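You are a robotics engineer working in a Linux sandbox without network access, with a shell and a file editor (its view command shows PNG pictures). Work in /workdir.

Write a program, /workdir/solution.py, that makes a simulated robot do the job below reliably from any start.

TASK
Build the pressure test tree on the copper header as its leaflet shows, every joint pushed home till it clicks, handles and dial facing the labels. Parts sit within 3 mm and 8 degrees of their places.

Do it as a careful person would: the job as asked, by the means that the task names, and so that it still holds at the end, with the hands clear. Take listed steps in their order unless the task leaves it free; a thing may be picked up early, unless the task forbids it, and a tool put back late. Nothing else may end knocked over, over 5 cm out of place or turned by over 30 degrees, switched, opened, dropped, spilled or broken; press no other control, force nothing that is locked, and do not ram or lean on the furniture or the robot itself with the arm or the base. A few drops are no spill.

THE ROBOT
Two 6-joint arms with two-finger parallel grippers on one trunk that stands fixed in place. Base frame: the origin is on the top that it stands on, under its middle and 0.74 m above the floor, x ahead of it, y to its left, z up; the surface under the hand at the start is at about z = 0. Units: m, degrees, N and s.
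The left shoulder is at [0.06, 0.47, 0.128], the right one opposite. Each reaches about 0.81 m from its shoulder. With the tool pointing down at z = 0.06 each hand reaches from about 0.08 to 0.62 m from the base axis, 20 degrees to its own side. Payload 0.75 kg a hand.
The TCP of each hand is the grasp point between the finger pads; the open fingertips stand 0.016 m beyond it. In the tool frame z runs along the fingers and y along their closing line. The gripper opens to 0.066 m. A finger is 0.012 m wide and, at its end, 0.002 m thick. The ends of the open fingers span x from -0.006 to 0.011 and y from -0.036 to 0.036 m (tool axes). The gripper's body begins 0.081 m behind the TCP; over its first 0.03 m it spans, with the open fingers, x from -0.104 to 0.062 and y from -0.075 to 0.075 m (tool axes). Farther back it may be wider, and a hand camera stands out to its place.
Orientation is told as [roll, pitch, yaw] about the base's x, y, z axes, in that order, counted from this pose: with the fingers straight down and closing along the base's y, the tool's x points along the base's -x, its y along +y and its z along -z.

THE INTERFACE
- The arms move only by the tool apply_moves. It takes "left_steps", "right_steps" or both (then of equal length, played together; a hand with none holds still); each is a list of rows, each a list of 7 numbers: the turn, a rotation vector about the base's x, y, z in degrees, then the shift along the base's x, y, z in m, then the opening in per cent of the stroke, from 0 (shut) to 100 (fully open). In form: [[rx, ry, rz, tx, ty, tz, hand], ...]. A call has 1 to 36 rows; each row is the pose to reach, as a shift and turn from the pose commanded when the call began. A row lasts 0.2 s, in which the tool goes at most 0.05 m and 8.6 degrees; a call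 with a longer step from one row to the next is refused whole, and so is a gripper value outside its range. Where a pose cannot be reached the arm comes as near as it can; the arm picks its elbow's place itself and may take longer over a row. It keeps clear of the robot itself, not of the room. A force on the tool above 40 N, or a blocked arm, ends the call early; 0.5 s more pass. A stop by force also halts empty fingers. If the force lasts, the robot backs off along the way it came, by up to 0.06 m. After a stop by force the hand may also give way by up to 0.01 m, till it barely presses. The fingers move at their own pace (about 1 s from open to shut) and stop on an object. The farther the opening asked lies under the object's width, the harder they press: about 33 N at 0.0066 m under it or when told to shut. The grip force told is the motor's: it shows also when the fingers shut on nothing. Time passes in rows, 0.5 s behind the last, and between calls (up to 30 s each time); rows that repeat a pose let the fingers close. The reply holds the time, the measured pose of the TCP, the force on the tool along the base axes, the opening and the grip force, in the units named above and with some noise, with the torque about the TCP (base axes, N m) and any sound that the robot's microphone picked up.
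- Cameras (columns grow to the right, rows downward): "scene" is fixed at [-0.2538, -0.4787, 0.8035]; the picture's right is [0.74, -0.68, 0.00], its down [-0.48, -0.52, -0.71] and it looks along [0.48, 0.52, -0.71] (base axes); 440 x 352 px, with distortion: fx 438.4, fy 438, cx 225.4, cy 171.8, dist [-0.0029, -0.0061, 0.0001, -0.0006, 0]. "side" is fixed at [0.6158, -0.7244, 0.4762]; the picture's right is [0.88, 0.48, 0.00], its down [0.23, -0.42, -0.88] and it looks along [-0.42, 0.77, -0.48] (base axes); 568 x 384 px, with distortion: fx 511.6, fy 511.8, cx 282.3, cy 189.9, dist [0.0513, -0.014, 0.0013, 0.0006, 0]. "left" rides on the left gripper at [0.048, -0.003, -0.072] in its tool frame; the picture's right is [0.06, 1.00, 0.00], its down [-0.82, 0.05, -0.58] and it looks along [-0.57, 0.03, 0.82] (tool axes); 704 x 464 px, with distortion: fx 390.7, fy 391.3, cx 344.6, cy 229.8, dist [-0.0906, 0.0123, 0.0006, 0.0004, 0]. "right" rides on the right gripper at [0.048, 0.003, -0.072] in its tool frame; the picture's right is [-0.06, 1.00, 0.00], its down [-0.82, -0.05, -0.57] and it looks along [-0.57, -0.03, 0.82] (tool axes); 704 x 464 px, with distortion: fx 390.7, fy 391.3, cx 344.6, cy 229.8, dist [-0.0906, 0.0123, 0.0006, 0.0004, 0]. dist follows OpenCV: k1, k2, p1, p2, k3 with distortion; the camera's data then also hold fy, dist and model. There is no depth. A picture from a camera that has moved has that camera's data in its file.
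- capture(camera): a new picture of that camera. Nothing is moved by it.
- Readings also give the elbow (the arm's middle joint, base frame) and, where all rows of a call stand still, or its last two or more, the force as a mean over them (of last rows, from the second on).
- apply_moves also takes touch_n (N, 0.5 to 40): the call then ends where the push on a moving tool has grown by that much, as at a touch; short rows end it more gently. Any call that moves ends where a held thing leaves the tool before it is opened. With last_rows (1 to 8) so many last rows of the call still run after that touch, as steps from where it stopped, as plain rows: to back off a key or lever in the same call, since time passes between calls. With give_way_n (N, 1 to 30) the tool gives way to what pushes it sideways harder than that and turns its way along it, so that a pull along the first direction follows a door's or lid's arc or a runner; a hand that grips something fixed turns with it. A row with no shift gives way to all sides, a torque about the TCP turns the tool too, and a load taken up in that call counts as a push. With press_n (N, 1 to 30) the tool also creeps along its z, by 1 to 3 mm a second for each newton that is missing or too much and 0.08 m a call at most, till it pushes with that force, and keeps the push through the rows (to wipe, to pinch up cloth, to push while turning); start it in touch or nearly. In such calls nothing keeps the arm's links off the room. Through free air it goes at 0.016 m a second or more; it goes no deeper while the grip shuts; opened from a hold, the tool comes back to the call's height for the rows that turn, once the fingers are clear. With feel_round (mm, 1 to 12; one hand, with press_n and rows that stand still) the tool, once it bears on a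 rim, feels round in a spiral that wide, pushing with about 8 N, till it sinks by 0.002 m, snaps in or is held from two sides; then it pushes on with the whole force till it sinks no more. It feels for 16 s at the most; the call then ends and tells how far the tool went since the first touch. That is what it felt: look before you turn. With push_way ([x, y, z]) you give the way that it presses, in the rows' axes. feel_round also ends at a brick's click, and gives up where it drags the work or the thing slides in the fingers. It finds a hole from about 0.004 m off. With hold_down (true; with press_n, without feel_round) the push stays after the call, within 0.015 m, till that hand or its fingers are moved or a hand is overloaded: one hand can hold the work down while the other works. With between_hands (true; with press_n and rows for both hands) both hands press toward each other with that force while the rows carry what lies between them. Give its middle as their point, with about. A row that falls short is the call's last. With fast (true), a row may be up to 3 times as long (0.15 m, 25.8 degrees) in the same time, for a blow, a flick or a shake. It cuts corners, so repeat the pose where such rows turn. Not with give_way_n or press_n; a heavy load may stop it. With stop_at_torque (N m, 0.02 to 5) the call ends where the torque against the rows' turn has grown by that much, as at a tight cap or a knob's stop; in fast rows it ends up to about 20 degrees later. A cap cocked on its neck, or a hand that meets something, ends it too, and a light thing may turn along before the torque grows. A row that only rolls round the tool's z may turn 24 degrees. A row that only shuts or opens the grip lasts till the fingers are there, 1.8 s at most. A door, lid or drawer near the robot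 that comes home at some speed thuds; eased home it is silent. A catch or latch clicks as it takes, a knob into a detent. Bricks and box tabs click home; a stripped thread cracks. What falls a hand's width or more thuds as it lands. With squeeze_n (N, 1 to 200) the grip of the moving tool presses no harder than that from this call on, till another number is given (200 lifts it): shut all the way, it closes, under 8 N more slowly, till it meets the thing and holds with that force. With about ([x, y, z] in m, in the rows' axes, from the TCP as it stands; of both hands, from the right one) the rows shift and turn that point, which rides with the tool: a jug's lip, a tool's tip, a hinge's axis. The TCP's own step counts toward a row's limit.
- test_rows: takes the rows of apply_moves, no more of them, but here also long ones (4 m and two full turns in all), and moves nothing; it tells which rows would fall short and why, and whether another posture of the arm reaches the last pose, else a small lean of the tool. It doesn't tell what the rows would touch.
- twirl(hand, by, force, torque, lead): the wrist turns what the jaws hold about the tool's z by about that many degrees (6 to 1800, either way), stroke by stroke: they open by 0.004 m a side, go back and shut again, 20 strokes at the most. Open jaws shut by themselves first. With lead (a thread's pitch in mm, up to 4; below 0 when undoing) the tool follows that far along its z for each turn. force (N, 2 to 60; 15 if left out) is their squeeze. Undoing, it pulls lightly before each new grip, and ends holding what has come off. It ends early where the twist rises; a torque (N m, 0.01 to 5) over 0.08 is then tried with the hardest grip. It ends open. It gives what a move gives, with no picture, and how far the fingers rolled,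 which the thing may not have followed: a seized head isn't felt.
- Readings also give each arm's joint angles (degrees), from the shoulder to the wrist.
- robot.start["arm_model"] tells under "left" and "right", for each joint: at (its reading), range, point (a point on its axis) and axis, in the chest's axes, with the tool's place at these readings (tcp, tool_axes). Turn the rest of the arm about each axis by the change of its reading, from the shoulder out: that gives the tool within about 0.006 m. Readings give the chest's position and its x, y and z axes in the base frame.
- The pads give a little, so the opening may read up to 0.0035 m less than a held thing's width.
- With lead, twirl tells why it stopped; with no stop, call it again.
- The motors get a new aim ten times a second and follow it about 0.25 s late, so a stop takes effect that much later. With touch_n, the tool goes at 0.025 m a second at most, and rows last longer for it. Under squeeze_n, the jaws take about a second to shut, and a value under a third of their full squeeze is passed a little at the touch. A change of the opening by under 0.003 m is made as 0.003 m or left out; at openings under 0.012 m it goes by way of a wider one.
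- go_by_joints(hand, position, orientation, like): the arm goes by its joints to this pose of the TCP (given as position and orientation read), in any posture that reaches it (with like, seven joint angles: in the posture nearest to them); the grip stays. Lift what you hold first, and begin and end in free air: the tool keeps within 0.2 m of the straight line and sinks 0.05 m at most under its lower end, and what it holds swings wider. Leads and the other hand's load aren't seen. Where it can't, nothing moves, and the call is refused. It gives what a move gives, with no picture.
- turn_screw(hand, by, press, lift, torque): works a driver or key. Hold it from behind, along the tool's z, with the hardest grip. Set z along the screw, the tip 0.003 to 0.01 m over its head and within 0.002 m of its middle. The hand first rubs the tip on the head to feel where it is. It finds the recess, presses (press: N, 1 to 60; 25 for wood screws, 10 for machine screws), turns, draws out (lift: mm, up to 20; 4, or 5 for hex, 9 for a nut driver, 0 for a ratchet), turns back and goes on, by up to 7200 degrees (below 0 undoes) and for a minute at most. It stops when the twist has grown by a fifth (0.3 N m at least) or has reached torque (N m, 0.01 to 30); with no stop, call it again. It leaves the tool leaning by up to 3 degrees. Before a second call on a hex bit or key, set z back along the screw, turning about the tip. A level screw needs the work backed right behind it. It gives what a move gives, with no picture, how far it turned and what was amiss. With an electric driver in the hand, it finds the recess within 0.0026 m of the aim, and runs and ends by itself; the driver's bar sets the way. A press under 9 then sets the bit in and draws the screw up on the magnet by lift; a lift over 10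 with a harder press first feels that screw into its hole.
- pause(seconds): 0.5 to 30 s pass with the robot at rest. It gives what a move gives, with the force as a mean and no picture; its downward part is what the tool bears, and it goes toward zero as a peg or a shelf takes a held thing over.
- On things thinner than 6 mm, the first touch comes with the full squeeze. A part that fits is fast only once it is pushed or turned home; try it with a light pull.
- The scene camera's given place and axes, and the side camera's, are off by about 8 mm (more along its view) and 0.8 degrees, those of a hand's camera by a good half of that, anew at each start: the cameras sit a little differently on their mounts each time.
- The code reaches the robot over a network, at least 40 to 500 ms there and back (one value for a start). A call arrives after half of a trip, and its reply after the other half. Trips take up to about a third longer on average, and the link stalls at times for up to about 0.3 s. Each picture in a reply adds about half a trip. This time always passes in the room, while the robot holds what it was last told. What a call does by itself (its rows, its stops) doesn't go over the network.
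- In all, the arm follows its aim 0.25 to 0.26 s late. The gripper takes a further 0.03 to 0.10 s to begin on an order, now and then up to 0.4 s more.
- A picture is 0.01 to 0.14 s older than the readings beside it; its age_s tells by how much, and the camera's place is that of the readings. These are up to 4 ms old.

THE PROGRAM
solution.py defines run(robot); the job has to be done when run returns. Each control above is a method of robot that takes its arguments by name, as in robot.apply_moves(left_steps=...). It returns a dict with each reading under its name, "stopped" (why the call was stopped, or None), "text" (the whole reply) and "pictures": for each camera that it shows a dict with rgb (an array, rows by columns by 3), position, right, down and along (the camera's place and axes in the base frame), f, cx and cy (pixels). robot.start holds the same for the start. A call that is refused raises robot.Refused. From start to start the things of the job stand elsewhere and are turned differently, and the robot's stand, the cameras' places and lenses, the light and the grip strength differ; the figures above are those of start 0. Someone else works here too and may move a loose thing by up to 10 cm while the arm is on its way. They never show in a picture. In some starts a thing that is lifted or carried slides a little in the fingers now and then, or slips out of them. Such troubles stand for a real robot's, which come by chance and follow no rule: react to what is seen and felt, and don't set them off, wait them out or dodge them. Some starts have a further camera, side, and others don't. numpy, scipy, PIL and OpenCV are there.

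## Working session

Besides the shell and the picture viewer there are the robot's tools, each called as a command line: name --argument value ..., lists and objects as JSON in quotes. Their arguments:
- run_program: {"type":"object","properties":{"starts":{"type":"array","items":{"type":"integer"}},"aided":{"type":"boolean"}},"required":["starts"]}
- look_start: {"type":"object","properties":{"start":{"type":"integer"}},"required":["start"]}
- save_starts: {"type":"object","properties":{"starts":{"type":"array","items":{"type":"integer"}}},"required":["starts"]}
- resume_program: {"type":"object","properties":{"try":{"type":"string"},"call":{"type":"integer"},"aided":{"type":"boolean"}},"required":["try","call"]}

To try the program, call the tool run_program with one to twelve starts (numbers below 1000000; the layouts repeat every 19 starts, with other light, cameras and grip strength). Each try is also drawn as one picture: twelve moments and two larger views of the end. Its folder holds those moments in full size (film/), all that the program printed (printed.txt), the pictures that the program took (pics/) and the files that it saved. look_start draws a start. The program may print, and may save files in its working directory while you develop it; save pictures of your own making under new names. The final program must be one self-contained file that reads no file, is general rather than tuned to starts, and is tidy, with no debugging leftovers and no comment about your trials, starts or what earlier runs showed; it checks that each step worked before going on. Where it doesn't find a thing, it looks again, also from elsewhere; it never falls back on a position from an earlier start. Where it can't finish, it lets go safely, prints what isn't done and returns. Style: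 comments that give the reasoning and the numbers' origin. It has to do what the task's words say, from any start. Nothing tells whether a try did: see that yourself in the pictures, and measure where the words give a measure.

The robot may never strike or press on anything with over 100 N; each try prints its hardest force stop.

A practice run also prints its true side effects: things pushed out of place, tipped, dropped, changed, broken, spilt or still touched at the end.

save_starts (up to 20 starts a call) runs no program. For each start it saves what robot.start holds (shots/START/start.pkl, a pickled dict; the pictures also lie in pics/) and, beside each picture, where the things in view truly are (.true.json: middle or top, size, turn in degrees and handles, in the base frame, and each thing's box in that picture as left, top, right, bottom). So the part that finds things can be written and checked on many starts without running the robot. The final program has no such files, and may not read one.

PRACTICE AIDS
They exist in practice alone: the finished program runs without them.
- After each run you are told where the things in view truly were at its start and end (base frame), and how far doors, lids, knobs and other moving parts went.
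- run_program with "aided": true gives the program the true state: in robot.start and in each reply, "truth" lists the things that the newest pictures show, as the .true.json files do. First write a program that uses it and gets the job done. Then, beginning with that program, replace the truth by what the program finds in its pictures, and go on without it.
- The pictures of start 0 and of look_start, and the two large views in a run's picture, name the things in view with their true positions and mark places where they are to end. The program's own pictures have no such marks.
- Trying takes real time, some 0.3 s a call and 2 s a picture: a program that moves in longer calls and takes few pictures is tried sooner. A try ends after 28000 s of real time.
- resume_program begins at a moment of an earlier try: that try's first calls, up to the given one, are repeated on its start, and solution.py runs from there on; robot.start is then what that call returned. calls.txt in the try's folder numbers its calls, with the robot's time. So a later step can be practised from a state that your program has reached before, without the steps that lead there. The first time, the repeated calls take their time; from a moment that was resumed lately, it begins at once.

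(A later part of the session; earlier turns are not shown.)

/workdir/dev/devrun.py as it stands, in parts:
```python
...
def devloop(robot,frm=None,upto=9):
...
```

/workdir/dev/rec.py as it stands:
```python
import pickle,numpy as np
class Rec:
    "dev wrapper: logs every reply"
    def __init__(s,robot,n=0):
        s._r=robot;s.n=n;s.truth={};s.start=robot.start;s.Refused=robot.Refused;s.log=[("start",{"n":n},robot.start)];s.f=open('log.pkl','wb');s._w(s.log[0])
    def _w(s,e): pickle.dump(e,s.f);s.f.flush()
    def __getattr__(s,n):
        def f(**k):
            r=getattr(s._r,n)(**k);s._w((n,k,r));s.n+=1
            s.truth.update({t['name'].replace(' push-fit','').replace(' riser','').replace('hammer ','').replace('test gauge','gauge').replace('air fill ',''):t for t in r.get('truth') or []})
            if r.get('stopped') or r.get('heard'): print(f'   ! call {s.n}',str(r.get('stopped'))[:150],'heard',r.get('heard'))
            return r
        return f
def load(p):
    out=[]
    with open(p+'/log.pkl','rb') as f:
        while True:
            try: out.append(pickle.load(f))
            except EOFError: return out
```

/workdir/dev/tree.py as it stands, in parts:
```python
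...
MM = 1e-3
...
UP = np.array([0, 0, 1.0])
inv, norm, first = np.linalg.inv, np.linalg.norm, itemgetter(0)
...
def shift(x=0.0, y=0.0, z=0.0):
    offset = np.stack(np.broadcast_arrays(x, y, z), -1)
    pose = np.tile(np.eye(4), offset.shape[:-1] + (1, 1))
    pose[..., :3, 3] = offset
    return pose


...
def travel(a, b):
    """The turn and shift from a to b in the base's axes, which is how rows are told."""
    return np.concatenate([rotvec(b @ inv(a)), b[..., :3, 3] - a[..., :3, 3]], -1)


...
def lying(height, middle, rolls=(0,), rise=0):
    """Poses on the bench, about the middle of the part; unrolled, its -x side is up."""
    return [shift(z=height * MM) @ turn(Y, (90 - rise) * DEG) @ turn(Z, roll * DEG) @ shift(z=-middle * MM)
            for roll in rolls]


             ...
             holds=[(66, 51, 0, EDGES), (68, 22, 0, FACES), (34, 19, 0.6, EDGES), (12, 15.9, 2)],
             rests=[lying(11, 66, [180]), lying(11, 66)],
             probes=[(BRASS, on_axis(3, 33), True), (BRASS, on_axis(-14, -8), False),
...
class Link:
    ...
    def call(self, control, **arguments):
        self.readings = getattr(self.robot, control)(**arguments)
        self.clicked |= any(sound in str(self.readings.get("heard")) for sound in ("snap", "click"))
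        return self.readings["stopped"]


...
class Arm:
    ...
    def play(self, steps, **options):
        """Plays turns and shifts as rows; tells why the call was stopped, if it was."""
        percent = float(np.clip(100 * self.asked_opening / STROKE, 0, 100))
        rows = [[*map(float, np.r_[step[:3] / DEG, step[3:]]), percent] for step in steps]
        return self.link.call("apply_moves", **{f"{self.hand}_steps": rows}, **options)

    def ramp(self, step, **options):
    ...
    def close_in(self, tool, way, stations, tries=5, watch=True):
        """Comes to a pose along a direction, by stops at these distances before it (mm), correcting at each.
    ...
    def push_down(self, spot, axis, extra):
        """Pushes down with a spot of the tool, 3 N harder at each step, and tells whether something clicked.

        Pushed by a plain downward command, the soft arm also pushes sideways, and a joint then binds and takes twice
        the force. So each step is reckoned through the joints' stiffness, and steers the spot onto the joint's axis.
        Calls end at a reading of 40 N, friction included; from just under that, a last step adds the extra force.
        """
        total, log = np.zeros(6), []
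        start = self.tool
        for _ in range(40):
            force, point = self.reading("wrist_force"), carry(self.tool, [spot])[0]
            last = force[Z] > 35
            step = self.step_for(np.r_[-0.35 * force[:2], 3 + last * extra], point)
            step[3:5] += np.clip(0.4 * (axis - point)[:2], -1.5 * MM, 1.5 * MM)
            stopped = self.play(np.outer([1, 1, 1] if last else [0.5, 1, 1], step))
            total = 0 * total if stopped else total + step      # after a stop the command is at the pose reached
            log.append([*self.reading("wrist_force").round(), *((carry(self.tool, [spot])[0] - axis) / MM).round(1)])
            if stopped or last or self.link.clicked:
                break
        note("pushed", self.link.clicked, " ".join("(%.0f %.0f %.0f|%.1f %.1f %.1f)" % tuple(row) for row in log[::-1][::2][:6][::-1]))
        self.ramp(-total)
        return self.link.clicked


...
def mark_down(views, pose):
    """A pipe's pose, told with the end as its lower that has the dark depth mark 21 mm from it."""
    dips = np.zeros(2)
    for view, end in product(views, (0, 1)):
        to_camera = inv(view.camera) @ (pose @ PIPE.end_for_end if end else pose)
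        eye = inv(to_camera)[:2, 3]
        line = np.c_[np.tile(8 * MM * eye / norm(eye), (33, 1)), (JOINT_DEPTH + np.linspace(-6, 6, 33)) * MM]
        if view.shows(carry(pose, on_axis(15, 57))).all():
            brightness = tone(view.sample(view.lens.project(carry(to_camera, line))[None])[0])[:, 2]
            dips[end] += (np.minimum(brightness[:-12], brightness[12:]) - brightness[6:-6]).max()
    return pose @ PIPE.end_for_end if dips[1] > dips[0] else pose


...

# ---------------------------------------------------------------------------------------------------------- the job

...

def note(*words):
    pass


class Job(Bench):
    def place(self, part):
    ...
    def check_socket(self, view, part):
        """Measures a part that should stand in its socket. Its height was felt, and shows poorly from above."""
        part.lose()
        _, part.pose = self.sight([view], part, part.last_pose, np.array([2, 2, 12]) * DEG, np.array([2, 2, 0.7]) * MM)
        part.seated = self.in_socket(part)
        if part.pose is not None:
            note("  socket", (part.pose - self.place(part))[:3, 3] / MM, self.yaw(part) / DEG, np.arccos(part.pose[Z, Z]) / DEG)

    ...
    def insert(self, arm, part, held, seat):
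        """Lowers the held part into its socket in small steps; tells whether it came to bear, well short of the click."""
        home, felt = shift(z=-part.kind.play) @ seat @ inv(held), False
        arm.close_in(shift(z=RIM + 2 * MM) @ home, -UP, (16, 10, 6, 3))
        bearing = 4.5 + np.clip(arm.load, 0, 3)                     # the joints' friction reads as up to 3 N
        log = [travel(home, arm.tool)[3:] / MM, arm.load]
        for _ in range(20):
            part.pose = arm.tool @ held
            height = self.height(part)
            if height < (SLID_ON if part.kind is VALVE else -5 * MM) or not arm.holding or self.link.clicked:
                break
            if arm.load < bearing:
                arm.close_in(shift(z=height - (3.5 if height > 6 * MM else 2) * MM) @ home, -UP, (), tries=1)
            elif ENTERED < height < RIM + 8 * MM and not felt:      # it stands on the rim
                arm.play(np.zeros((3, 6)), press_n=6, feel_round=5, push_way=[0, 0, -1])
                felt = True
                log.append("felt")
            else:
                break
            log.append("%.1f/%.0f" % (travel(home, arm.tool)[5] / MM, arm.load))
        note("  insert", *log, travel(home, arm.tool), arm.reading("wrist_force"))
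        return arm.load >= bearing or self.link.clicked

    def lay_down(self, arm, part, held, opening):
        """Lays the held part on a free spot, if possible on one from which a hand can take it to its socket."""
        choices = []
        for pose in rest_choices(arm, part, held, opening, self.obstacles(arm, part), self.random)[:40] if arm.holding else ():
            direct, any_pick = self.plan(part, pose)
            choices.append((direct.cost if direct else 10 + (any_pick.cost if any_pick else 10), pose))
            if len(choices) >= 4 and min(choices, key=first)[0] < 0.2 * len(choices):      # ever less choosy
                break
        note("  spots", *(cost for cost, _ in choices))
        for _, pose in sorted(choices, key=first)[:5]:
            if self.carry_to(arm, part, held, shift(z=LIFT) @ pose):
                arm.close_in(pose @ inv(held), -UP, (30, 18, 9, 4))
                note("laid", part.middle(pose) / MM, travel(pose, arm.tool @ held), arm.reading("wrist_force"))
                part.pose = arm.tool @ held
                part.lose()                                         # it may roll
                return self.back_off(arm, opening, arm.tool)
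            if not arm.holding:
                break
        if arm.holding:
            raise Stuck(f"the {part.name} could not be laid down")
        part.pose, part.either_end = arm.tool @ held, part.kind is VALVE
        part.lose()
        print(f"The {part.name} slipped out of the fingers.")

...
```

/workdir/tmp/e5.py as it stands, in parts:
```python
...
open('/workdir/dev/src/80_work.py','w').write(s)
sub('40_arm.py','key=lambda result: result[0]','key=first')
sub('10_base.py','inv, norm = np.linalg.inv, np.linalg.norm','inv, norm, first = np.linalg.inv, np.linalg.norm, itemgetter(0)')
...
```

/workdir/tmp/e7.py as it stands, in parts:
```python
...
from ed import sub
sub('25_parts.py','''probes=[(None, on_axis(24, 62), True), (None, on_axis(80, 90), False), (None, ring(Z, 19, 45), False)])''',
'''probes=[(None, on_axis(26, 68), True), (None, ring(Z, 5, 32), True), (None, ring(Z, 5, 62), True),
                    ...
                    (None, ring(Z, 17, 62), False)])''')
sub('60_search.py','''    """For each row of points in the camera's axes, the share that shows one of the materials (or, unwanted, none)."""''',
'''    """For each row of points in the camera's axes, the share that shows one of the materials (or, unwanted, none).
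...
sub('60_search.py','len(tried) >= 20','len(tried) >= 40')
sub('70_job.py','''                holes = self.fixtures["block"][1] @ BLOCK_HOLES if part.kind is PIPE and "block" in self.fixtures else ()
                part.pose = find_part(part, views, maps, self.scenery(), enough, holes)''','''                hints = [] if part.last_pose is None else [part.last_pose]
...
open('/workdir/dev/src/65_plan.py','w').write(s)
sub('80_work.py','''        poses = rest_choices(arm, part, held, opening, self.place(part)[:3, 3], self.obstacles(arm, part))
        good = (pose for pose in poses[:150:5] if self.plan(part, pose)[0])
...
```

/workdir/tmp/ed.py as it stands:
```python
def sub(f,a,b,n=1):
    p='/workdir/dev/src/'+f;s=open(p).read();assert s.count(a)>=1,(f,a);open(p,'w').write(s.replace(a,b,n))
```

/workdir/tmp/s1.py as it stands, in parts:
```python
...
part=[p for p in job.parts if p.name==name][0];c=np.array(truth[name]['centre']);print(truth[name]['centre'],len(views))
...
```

View /workdir/tmp/m.png

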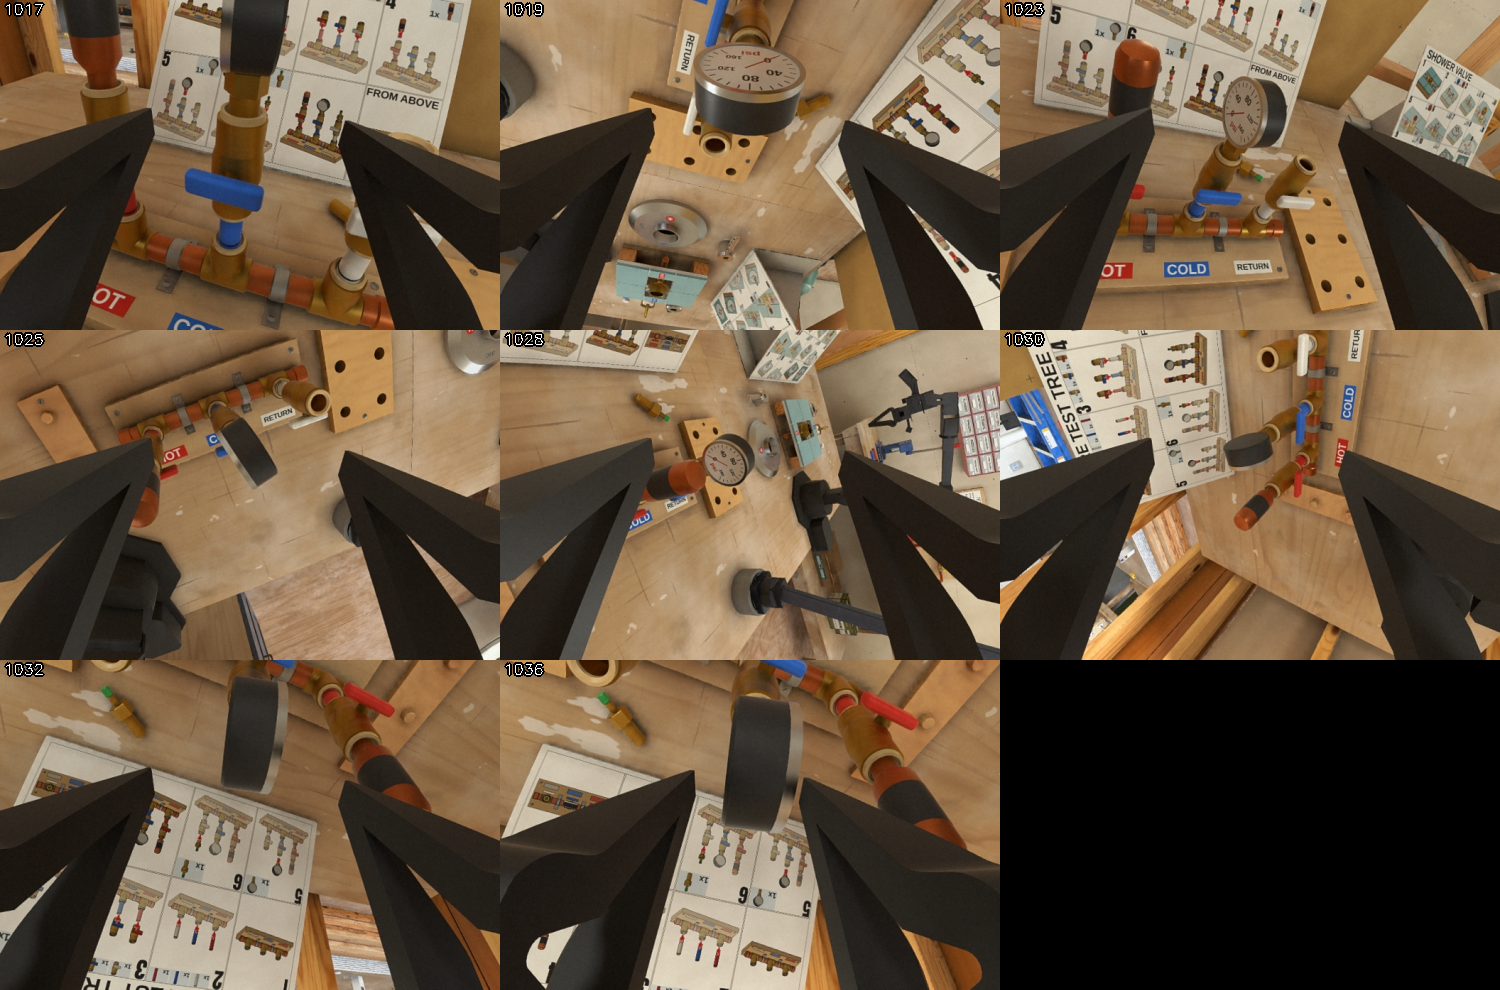

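```bash
cd /workdir; cat tmp/ed.py; cat tmp/s1.py; cat dev/src/20_shapes.py; cat dev/src/50_calibrate.py
```

```text
def sub(f,a,b,n=1):
    p='/workdir/dev/src/'+f;s=open(p).read();assert s.count(a)>=1,(f,a);open(p,'w').write(s.replace(a,b,n))
import sys; sys.path.insert(0,'/workdir/dev');sys.path.insert(0,'/workdir/tmp')
from devrun import *
from mont import mont
run,ck,to,name=sys.argv[1],int(sys.argv[2]),int(sys.argv[3]),sys.argv[4]
job,views,truth=at(run,ck,ck,to)
part=[p for p in job.parts if p.name==name][0];c=np.array(truth[name]['centre']);print(truth[name]['centre'],len(views))
others=job.scenery(part)
maps=[v.material_maps()*~v.hidden(others) for v in views]
G=rank_guesses(part,views,maps)
for guess,view in G[:12]:
    pose,_,found,_=fit_outline([view],part.shape,guess,trust(guess,9*DEG,6*MM,part.kind.middle),others)
    several=views_of(part.middle(pose),views,view,4)
    pose,_,f2,_=fit_outline(several,part.shape,pose,trust(pose,9*DEG,6*MM,part.kind.middle),others)
    print(view.call,(part.middle(guess)-c)/MM,(part.middle(pose)-c)/MM,round(found,2),round(f2,2),np.round(match(several,part.shape,pose,others),2),rests_freely(part,pose,others))
ims=[];lab=[]
for v in views:
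    if v.shows(c):
        u=v.lens.project(carry(inv(v.camera),[c]))[0].astype(int);im=np.pad(v.rgb[:,:,::-1],((120,120),(120,120),(0,0)))[u[1]:u[1]+240,u[0]:u[0]+240].copy();ims.append(im);lab.append(str(v.call))
cv2.imwrite('tmp/m.png',mont(ims[:12],6,1,lab))
# ----------------------------------------------------------------------------------------------------------- shapes

WOOD, BRASS, COPPER, RED, BLUE, WHITE, GREEN, BLACK, BORE = range(9)
COLLET, STEEL = WOOD, WHITE                         # the cameras cannot tell these apart
ALONG_X, ALONG_Y = turn(Y, np.pi / 2), turn(X, -np.pi / 2)


class Shape:
    """A rigid thing made of turned pieces and convex blocks, given in mm. It serves for outlines and clearances."""

    def __init__(self, step=1.5):
        self.step = step * MM                       # spacing of the points along edges
        self.lathes, self.hulls, self.points, self.tangents = [], [], [], []

    def lathe(self, profile, axis=np.eye(4), at=(0, 0, 0)):
        """profile: rows of radius, height and the material from there to the next row."""
        corners = np.array([row[:2] for row in profile]) * MM
        frame = shift(*np.multiply(at, MM)) @ axis
        self.lathes.append((frame, corners, np.array([row[2] for row in profile[:-1]])))
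        for r, z in corners[corners[:, 0] > 0]:
            t = np.linspace(0, 2 * np.pi, int(2 * np.pi * r / self.step), endpoint=False)
            self.points.append(carry(frame, np.c_[r * np.cos(t), r * np.sin(t), z + 0 * t]))
            self.tangents.append(np.c_[-np.sin(t), np.cos(t), 0 * t] @ frame[:3, :3].T)
        return self

    def hull(self, corners, material):
        corners = np.array(corners) * MM
        hull = ConvexHull(corners)
        self.hulls.append((np.unique(hull.equations.round(7), axis=0), material, corners))
        for i, neighbours in enumerate(hull.neighbors):
            for k, j in enumerate(neighbours):
                if j > i and hull.equations[i, :3] @ hull.equations[j, :3] < 0.9999:
                    points, tangents = self.line(*corners[np.delete(hull.simplices[i], k)])
                    self.points.append(points)
                    self.tangents.append(tangents)
        return self

    def box(self, xs, ys, zs, material):
        return self.hull(list(product(xs, ys, zs)), material)

    def hexagon(self, flats, heights, material):
        r = flats / np.sqrt(3)
        return self.hull([(r * np.sin(a), r * np.cos(a), z) for a in around(60) for z in heights], material)

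    def line(self, a, b):
        n = int(norm(b - a) / self.step + 0.3)
        return a + np.outer((np.arange(n) + 0.5) / max(n, 1), b - a), np.tile((b - a) / norm(b - a), (n, 1))

    @cached_property
    def bounds(self):
        points = np.concatenate(self.points)
        return np.array(list(product(*zip(points.min(0), points.max(0)))))

    @cached_property
    def skin(self):
        """Points of its edges, about 5 mm apart."""
        points = np.concatenate(self.points)
        return points[np.unique(points // (5 * MM), axis=0, return_index=True)[1]]

    def edges(self, eye):
        """Points and tangents of all creases, and of the outlines that the turned pieces show to the eye."""
        points, tangents = list(self.points), list(self.tangents)
        for frame, corners, _ in self.lathes:
            x, y, z = (eye - frame[:3, 3]) @ frame[:3, :3]
            for (r0, z0), (r1, z1) in zip(corners[:-1], corners[1:]):
                if abs(z1 - z0) < 0.7 * self.step:
                    continue
                cosine = (r0 + (r1 - r0) * (z - z0) / (z1 - z0)) / (np.hypot(x, y) + 1e-9)
                for t in np.arctan2(y, x) + np.array([-1, 1]) * np.arccos(cosine) if abs(cosine) < 1 else ():
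                    c, s = np.cos(t), np.sin(t)
                    line = self.line(*carry(frame, [[r0 * c, r0 * s, z0], [r1 * c, r1 * s, z1]]))
                    points.append(line[0])
                    tangents.append(line[1])
        return np.concatenate(points), np.concatenate(tangents)

    def cast(self, eye, rays):
        """How far each unit ray from the eye goes before it meets the shape, and the material there."""
        depth, material = np.full(len(rays), np.inf), np.full(len(rays), WOOD)

        def passing(middle, radius):
            along = rays @ (middle - eye)
            return np.flatnonzero((norm(middle - eye) ** 2 - along ** 2 < radius ** 2) & (along > -radius))

        def meet(i, t, found):
            nearer = t < depth[i]
            depth[i[nearer]], material[i[nearer]] = t[nearer], np.broadcast_to(found, t.shape)[nearer]

        with np.errstate(all="ignore"):
            for frame, corners, materials in self.lathes:
                low, high = corners[:, 1].min(), corners[:, 1].max()
                i = passing(frame[:3] @ [0, 0, (low + high) / 2, 1], np.hypot(corners[:, 0].max(), (high - low) / 2))
                if not len(i):
                    continue
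                e, d = (eye - frame[:3, 3]) @ frame[:3, :3], rays[i] @ frame[:3, :3]
                dd, de, ee, dz = (d[:, :2] ** 2).sum(1)[:, None], (d[:, :2] @ e[:2])[:, None], e[:2] @ e[:2], d[:, 2:]
                (r0, z0), (r1, z1) = corners[:-1].T, corners[1:].T
                slope = (r1 - r0) / (z1 - z0)
                radius = r0 + slope * (e[2] - z0)
                a, b = dd - (slope * dz) ** 2, de - slope * dz * radius
                root = np.sqrt(b * b - a * (ee - radius ** 2))
                t = np.array([-b - root, -b + root]) / a
                cone = np.where(((e[2] + t * dz - z0) * (e[2] + t * dz - z1) <= 0) & (t > 0), t, np.inf).min(0)
                t = (z0 - e[2]) / dz
                rr = dd * t * t + 2 * de * t + ee
                ring = np.where(((rr - r0 ** 2) * (rr - r1 ** 2) <= 0) & (t > 0), t, np.inf)
                t = np.where(z0 == z1, ring, cone)
                meet(i, t.min(1), materials[t.argmin(1)])
            for planes, found, corners in self.hulls:
                i = passing(corners.mean(0), norm(corners - corners.mean(0), axis=1).max())
                slope = rays[i] @ planes[:, :3].T
                t = -(planes[:, :3] @ eye + planes[:, 3]) / slope
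                enter, leave = np.where(slope < 0, t, -np.inf).max(1), np.where(slope > 0, t, np.inf).min(1)
                meet(i, np.where((enter <= leave) & (enter > 0), enter, np.inf), found)
        return depth, material

    def distance(self, points):
        """A lower bound on each point's distance from the shape; negative inside it."""
        least = np.full(len(points), np.inf)
        for frame, corners, _ in self.lathes:
            x, y, z = ((points - frame[:3, 3]) @ frame[:3, :3]).T
            side = np.hypot(x, y) - corners[:, 0].max()
            end = np.maximum(z - corners[:, 1].max(), corners[:, 1].min() - z)
            least = np.minimum(least, np.where((side > 0) & (end > 0), np.hypot(side, end), np.maximum(side, end)))
        for planes, _, _ in self.hulls:
            least = np.minimum(least, (planes[:, :3] @ points.T + planes[:, 3:]).max(0))
        return least


# All sizes below were measured by fitting these outlines to close pictures from the calibrated hand cameras.

SOCKET_SPACING, SOCKET_TOP = 85.0, 68.2
SOCKET_SIDE = {RED: 1, BLUE: 0, WHITE: -1}          # HOT, COLD and RETURN along the header's y
LABEL_MIDDLE = (-48.0, 19.3)                        # x and z


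def socket(top, way=1):
    """The profile of a push-fit socket from the bottom of its bore out, over the chamfered collet, to the brass."""
    return [(r, top - way * depth, material) for r, depth, material in (
        (0, 22, BORE), (8.35, 22, BORE), (8.35, 3.5, COLLET), (8.35, 1.5, COLLET), (9.85, 0, COLLET), (12.1, 0, COLLET),
        (12.1, 3.6, BRASS), (13.5, 3.6, BRASS))]


def header_shape():
    """Its origin lies on the bench under the middle socket, and the labels are on its -x side."""
    shape = Shape(2.5).box((-66, 43), (-133, 133), (0, 19.1), WOOD)
    for colour, side in SOCKET_SIDE.items():
        y = side * SOCKET_SPACING
        shape.box((-56.55, -39.45), (y - 26, y + 26), (18, LABEL_MIDDLE[1]), colour)
        shape.lathe(socket(SOCKET_TOP) + [(13.5, 41.8, BRASS), (12.9, 31.8)], at=(0, y, 0))
        shape.lathe([(11, -19.1, BRASS), (12.9, -19.1, BRASS), (12.9, 19.1, BRASS), (11, 19.1)], ALONG_Y, (0, y, 31.8))
    for s in (-1, 1):
        shape.lathe([(11, 19.1 * s, COPPER), (11, 37 * s, STEEL), (12.1, 37 * s, STEEL), (12.1, 47.8 * s, STEEL),
                     (11, 47.8 * s, COPPER), (11, 65.9 * s)], ALONG_Y, (0, 0, 31.8))
        shape.lathe([(11, 104.1 * s, COPPER), (11, 115.5 * s, COPPER), (12.3, 115.5 * s, COPPER),
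                     (12.3, 130.1 * s, COPPER), (0, 130.1 * s)], ALONG_Y, (0, 0, 31.8))
    return shape


def strip_shape():
    shape = Shape(5).box((-100, 100), (-30, 30), (0, 11.7), WOOD)
    for x in (-70, 0, 70):
        shape.lathe([(7, 11.7, WOOD), (7, 28, WOOD), (0, 28)], at=(x, 0, 0))
    return shape


HEADER, PEG_STRIP = header_shape(), strip_shape()
PIPE_BLOCK = Shape(5).box((-100, 100), (-55, 55), (0, 19), WOOD)
BLOCK_HOLES = shift(*grid([-70 * MM, 0, 70 * MM], [32.7 * MM, -32.7 * MM]))
LEAFLET_WIDTH, LEAFLET_TOP = 420, (179, 265)        # an easel: its face leans back from the origin to this x and z
LEAFLET = Shape(15).hull([(x, s * LEAFLET_WIDTH / 2, z) for x, z in ((0, 0), LEAFLET_TOP, (193, 0)) for s in (-1, 1)],
                         WHITE)
TRUNK = Shape(10).lathe([(45, 0, BLACK), (45, 60, BLACK), (0, 60)]).lathe([(20, 60, BLACK), (20, 800)])
for at in (60, 470, 0), (60, -470, 0):              # the arms' feet
    TRUNK.lathe([(105, 0, BLACK), (105, 12, BLACK), (0, 12)], at=at).lathe([(62, 12, BLACK), (62, 85, BLACK), (0, 85)], at=at)


# A part's z runs up its axis from its lower end, and its handle or dial faces -x, as on the finished tree.

def pipe_shape(colour):
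    """A dark ring marks how deep its lower end goes in. In the hand, that ring is often all that shows a slide."""
    return Shape().lathe([(6, 0, colour), (7.95, 0, colour), (7.95, 21.2, BORE), (7.95, 22.8, colour), (7.95, 72, colour),
                          (6, 72, colour), (6, 0)])


def valve_shape(colour):
    shape = Shape().lathe([(15.1, 28.2, BRASS), (15.1, 41.8)]).lathe([(4.9, -14, BRASS), (4.9, -20.4)], ALONG_X,
                                                                     (0, 0, 35))
    for s in (-1, 1):
        shape.lathe([(15.1, 35 + 6.8 * s, BRASS), (13.5, 35 + 13.7 * s)])
        shape.lathe(socket(35 + 35 * s, s) + [(13.5, 35 + 13.7 * s)])
    bevelled = np.array([3.75, 20.8, 6.8]) - 1.4 * (1 - np.eye(3))
    return shape.hull([(-24.15, 0, 35) + corner * signs for corner in bevelled for signs in product((-1, 1), repeat=3)],
                      colour)


def spigot(material):
    return Shape().lathe([(0, 0, material), (7, 0, material), (7.95, 1, material), (7.95, 30.2)])


def arrestor_shape():
    return spigot(COPPER).lathe([(7.95, 30.2, COPPER), (13.05, 39, COPPER), (13.05, 51.5, BLACK),
                                 (13.05, 80.3, COPPER), (13.05, 92.5, COPPER), (10, 98, COPPER), (0, 98)])


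def gauge_shape():
    return spigot(BRASS).hexagon(17.8, (30.2, 41.5), BRASS).lathe(
        [(0, 11, BLACK), (25, 11, BLACK), (25, -11, WHITE), (0, -11)], ALONG_X, (0, 0, 66))


def nipple_shape():
    return spigot(BRASS).hexagon(22.2, (30.2, 45.8), BRASS).lathe(
        [(4, 45.8, BRASS), (4, 58.3, GREEN), (4.85, 58.3, GREEN), (4.85, 69, GREEN), (0, 69)])


@lru_cache(maxsize=None)
def finger_shape(opening_mm):
    """The fingers as their own camera sees them, in the tool's axes. They taper, and their tips meet first."""
    shape = Shape(1)
    for s in (-1, 1):
        inner = opening_mm / 2
        tip = product((-0.9, 9), (s * inner, s * (inner + 1.9)), (16,))
        root = product((-29.4, 24.4), (s * (inner + 7.8), s * (inner + 36)), (-62,))
        shape.hull([*tip, *root], BLACK)
        shape.lathe([(0, s * (inner + 7.8), BLACK), (9.5, s * (inner + 7.8), BLACK), (9.5, s * (inner + 30), BLACK),
                     (0, s * (inner + 30))], ALONG_Y, (19, 0, -50))
    return shape


# ------------------------------------------------------------------------------------------------------ calibration

def fit_in_camera(view, shape, guess, turns, shifts, reaches):
    """Fits a pose in the camera's own axes, behind the fingers; this does not lean on the arm's readings."""
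    fingers = (view.fingers, inv(view.arm.mount))
    return fit_outline([view], shape, guess, trust(guess, turns, shifts), reaches=reaches,
                       staging=lambda pose: [(shape, pose), fingers])


def measure_mount(arm, views):
    """Finds the camera's true place on the hand from the fingers' outlines. It may be off by 14 mm, or 40 pixels."""
    fingers, guess = views[0].fingers, inv(arm.told_mount)
    pose, _, found, _ = fit_outline(views, fingers, guess, trust(guess, 0.3 * DEG, 5 * MM),
                                    reaches=(40, 30, 20, 12, 8, 5, 3, 3), staging=lambda pose: [(fingers, pose)])
    if found < 0.4:
        return False
    arm.seen_mount = arm.mount = inv(pose)
    return True


def patches(view, material):
    mask = cv2.morphologyEx((view.material_maps()[material] > 127).astype("u1"), cv2.MORPH_CLOSE, np.ones((5, 5), "u1"))
    _, _, stats, middles = cv2.connectedComponentsWithStats(mask)
    return 2 * middles[1:][stats[1:, cv2.CC_STAT_AREA] >= 25]


def sight_header(view, expected=None):
    """Measures the header in a picture, starting from its expected pose or from a red and a blue label."""
    guesses, to_camera = [], inv(view.camera)
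    if expected is not None:
        guesses.append((to_camera @ expected, 2 * DEG, 8 * MM, (10, 8, 5, 3, 3)))
    elif len(patches(view, RED)) and len(patches(view, BLUE)):
        labels = (view.on_level(patches(view, colour), LABEL_MIDDLE[1] * MM) for colour in (RED, BLUE))
        for red, blue in product(*labels):
            if abs(norm(red - blue) - SOCKET_SPACING * MM) < 20 * MM:
                pose = (shift(*(red + blue)[:2] / 2) @ turn(Z, np.arctan2(*(red - blue)[1::-1]) - np.pi / 2)
                        @ shift(-LABEL_MIDDLE[0] * MM, -SOCKET_SPACING / 2 * MM))
                guesses.append((to_camera @ pose, 3.5 * DEG, 15 * MM, (16, 12, 10, 8, 5, 3, 3)))
    view.header, most = None, 200                   # outline points that must be found
    for guess in guesses:
        pose, known, found, length = fit_in_camera(view, HEADER, *guess)
        if found > 0.5 and found * length > most:
            view.header, most = (pose, known), found * length


def calibrate(arms, views):
    """Finds each arm's joint offsets and camera mount, and the one level header that all pictures show.

    Constant offsets explain the pose error to 0.3 mm. Gives the header's pose and the views that agree with it.
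    """
    views = [view for view in views if view.header]
    seen = np.array([view.header[0] for view in views])
    floor = np.diag([0.06 * DEG] * 3 + [0.2 * MM] * 3) ** 2
    whiten = np.array([np.linalg.cholesky(inv(inv(view.header[1] + np.eye(6)) + floor)).T for view in views])
    joints = np.array([view.joints for view in views])
    own = [np.array([view.arm is arm for view in views]) for arm in arms]

    def misses(x):
        cameras, beliefs = np.zeros_like(seen), []
        for arm, mine, (offsets, twist) in zip(arms, own, x[3:].reshape(-1, 2, 6)):
            arm.offsets, arm.mount = offsets, nudge(arm.seen_mount, twist)
            cameras[mine] = arm.tool_at(joints[mine]) @ arm.mount
            beliefs += [offsets / (2.5 * DEG), gap(inv(arm.seen_mount), inv(arm.mount)) / np.repeat([0.25 * DEG, 0.5 * MM], 3)]
        header = shift(*x[:2]) @ turn(Z, x[2])
        return np.r_[(whiten @ gap(seen, inv(cameras) @ header)[..., None]).ravel(), np.concatenate(beliefs)]

    rough = np.array([view.camera for view in views]) @ seen
    x = np.r_[np.median(rough[:, :2, 3], 0), np.angle((rough[:, X, X] + 1j * rough[:, Y, X]).sum()),
              np.concatenate([np.r_[arm.offsets, np.zeros(6)] for arm in arms])]
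    x = least_squares(misses, x, x_scale=0.01, loss="soft_l1", max_nfev=40).x
    agree = norm(misses(x)[:6 * len(views)].reshape(-1, 6), axis=1) < 10
    return shift(*x[:2]) @ turn(Z, x[2]), [view for view, good in zip(views, agree) if good]
```

```bash
cd /workdir; export OMP_NUM_THREADS=1 OPENBLAS_NUM_THREADS=1; cat > tmp/e1.py <<'EOF'
import sys; sys.path.insert(0,'/workdir/tmp')
from ed import sub
sub('25_parts.py',"rests=[lying(11, 66, [180]), lying(11, 66)],","rests=[lying(11, 66, [180]), lying(11, 66), lying(25, 66, (-90, 90), rise=15)],")
sub('40_arm.py','''        return self.link.call("apply_moves", **{f"{self.hand}_steps": rows}, **options)
''','''        stopped = self.link.call("apply_moves", **{f"{self.hand}_steps": rows}, **options)
        if stopped and "left the tool" in stopped:  # the opening shows the loss only once the fingers have shut
            self.link.call("pause", seconds=1)
        return stopped
''')
sub('40_arm.py','''        total, log = np.zeros(6), []
        start = self.tool
''','''        total = np.zeros(6)
        log = []  # DEV
''')
sub('40_arm.py',"/ MM).round(1)])\n","/ MM).round(1)])  # DEV\n")
sub('80_work.py','''def note(*words):
    pass


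''','''def note(*words):  # DEV
    pass  # DEV
# DEV
# DEV
''')
sub('80_work.py','''        if part.pose is not None:
            note("  socket"''','''        if part.pose is not None:  # DEV
            note("  socket"''')
sub('80_work.py',"log = [travel(home, arm.tool)[3:] / MM, arm.load]","log = [travel(home, arm.tool)[3:] / MM, arm.load]  # DEV")
sub('80_work.py','log.append("felt")','log.append("felt")  # DEV')
sub('80_work.py','/ MM, arm.load))\n','/ MM, arm.load))  # DEV\n')
sub('80_work.py',"arm.close_in(pose @ inv(held), -UP, (30, 18, 9, 4))","arm.close_in(shift(z=-3 * MM) @ pose @ inv(held), -UP, (32, 20, 11, 5))     # till it touches")
sub('70_job.py',"# ---------------------------------------------------------------------------------------------------------- the job","# -------------------------------------------------------------------------------------------------------- the bench")
sub('60_search.py',"dark depth mark 21 mm from it","dark depth mark near it")
EOF
python tmp/e1.py; cat > dev/final.py <<'EOF'
import sys
out=[l for l in open('/workdir/dev/tree.py') if not l.lstrip().startswith('note(') and not l.rstrip().endswith('# DEV')]
s=''.join(out);compile(s,'x','exec');open(sys.argv[1] if len(sys.argv)>1 else '/workdir/dev/clean.py','w').write(s)
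EOF
sh dev/build.sh && python dev/final.py && grep -n "note\|log\b\|DEV" dev/clean.py; python -m pyflakes dev/clean.py 2>&1 | head; python tmp/s1.py 025_start21 943 953 gauge; awk 'length>120' dev/clean.py | wc -l
```

```text
475:    red, green, blue = np.moveaxis(np.log(128 * light ** (1 / 2.2) + 6), -1, 0)
643:        match = np.exp(np.log(np.add(means, 1e-3)).mean()) if means else 0.0
python3.13: No module named pyflakes
[0.178, 0.105, 0.02] 4
953 [  9.78 -13.66   5.  ] [ 10.37 -13.09   5.77] 0.67 0.6 [0.79 3.  ] True
953 [  9.78 -13.66   5.  ] [ 12.1  -12.59   2.8 ] 0.67 0.56 [0.6 3. ] True
948 [  7.93 -12.07   5.  ] [ 10.38 -13.09   5.75] 0.5 0.6 [0.79 3.  ] True
948 [  7.93 -12.07   5.  ] [ 12.11 -12.59   2.82] 0.62 0.55 [0.59 3.  ] True
951 [  5.58 -15.98   5.  ] [ 12.09 -12.58   2.84] 0.78 0.56 [0.6 3. ] True
951 [  5.58 -15.98   5.  ] [ 10.35 -13.07   5.8 ] 0.94 0.6 [0.79 3.  ] True
951 [17.07 -7.29  5.  ] [ 12.11 -12.57   2.74] 0.76 0.56 [0.59 3.  ] True
951 [17.07 -7.29  5.  ] [ 10.41 -13.07   5.7 ] 0.93 0.6 [0.79 3.  ] True
951 [22.15 -6.44 -9.  ] [ 13.21 -13.04  -0.01] 0.43 0.42 [0.67 3.87] True
951 [22.15 -6.44 -9.  ] [ 13.1  -13.11   0.69] 0.41 0.36 [0.29 3.87] True
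948 [ 13.55 -13.45  -9.  ] [ 11.64 -14.72   3.94] 0.43 0.43 [0.3  3.83] True
948 [ 13.55 -13.45  -9.  ] [ 11.2  -14.24  -1.93] 0.44 0.43 [0.69 3.  ] True
33
```

```bash
cd /workdir; cat > solution.py <<'EOF'
import sys; sys.path.insert(0,'/workdir/dev')
from devrun import *
def run(robot): devloop(robot)
EOF
df -h /workdir | tail -1; du -sh runs
```

```text
/dev/vda        252G  4.7G   77G   6% /
3.1G	runs
```

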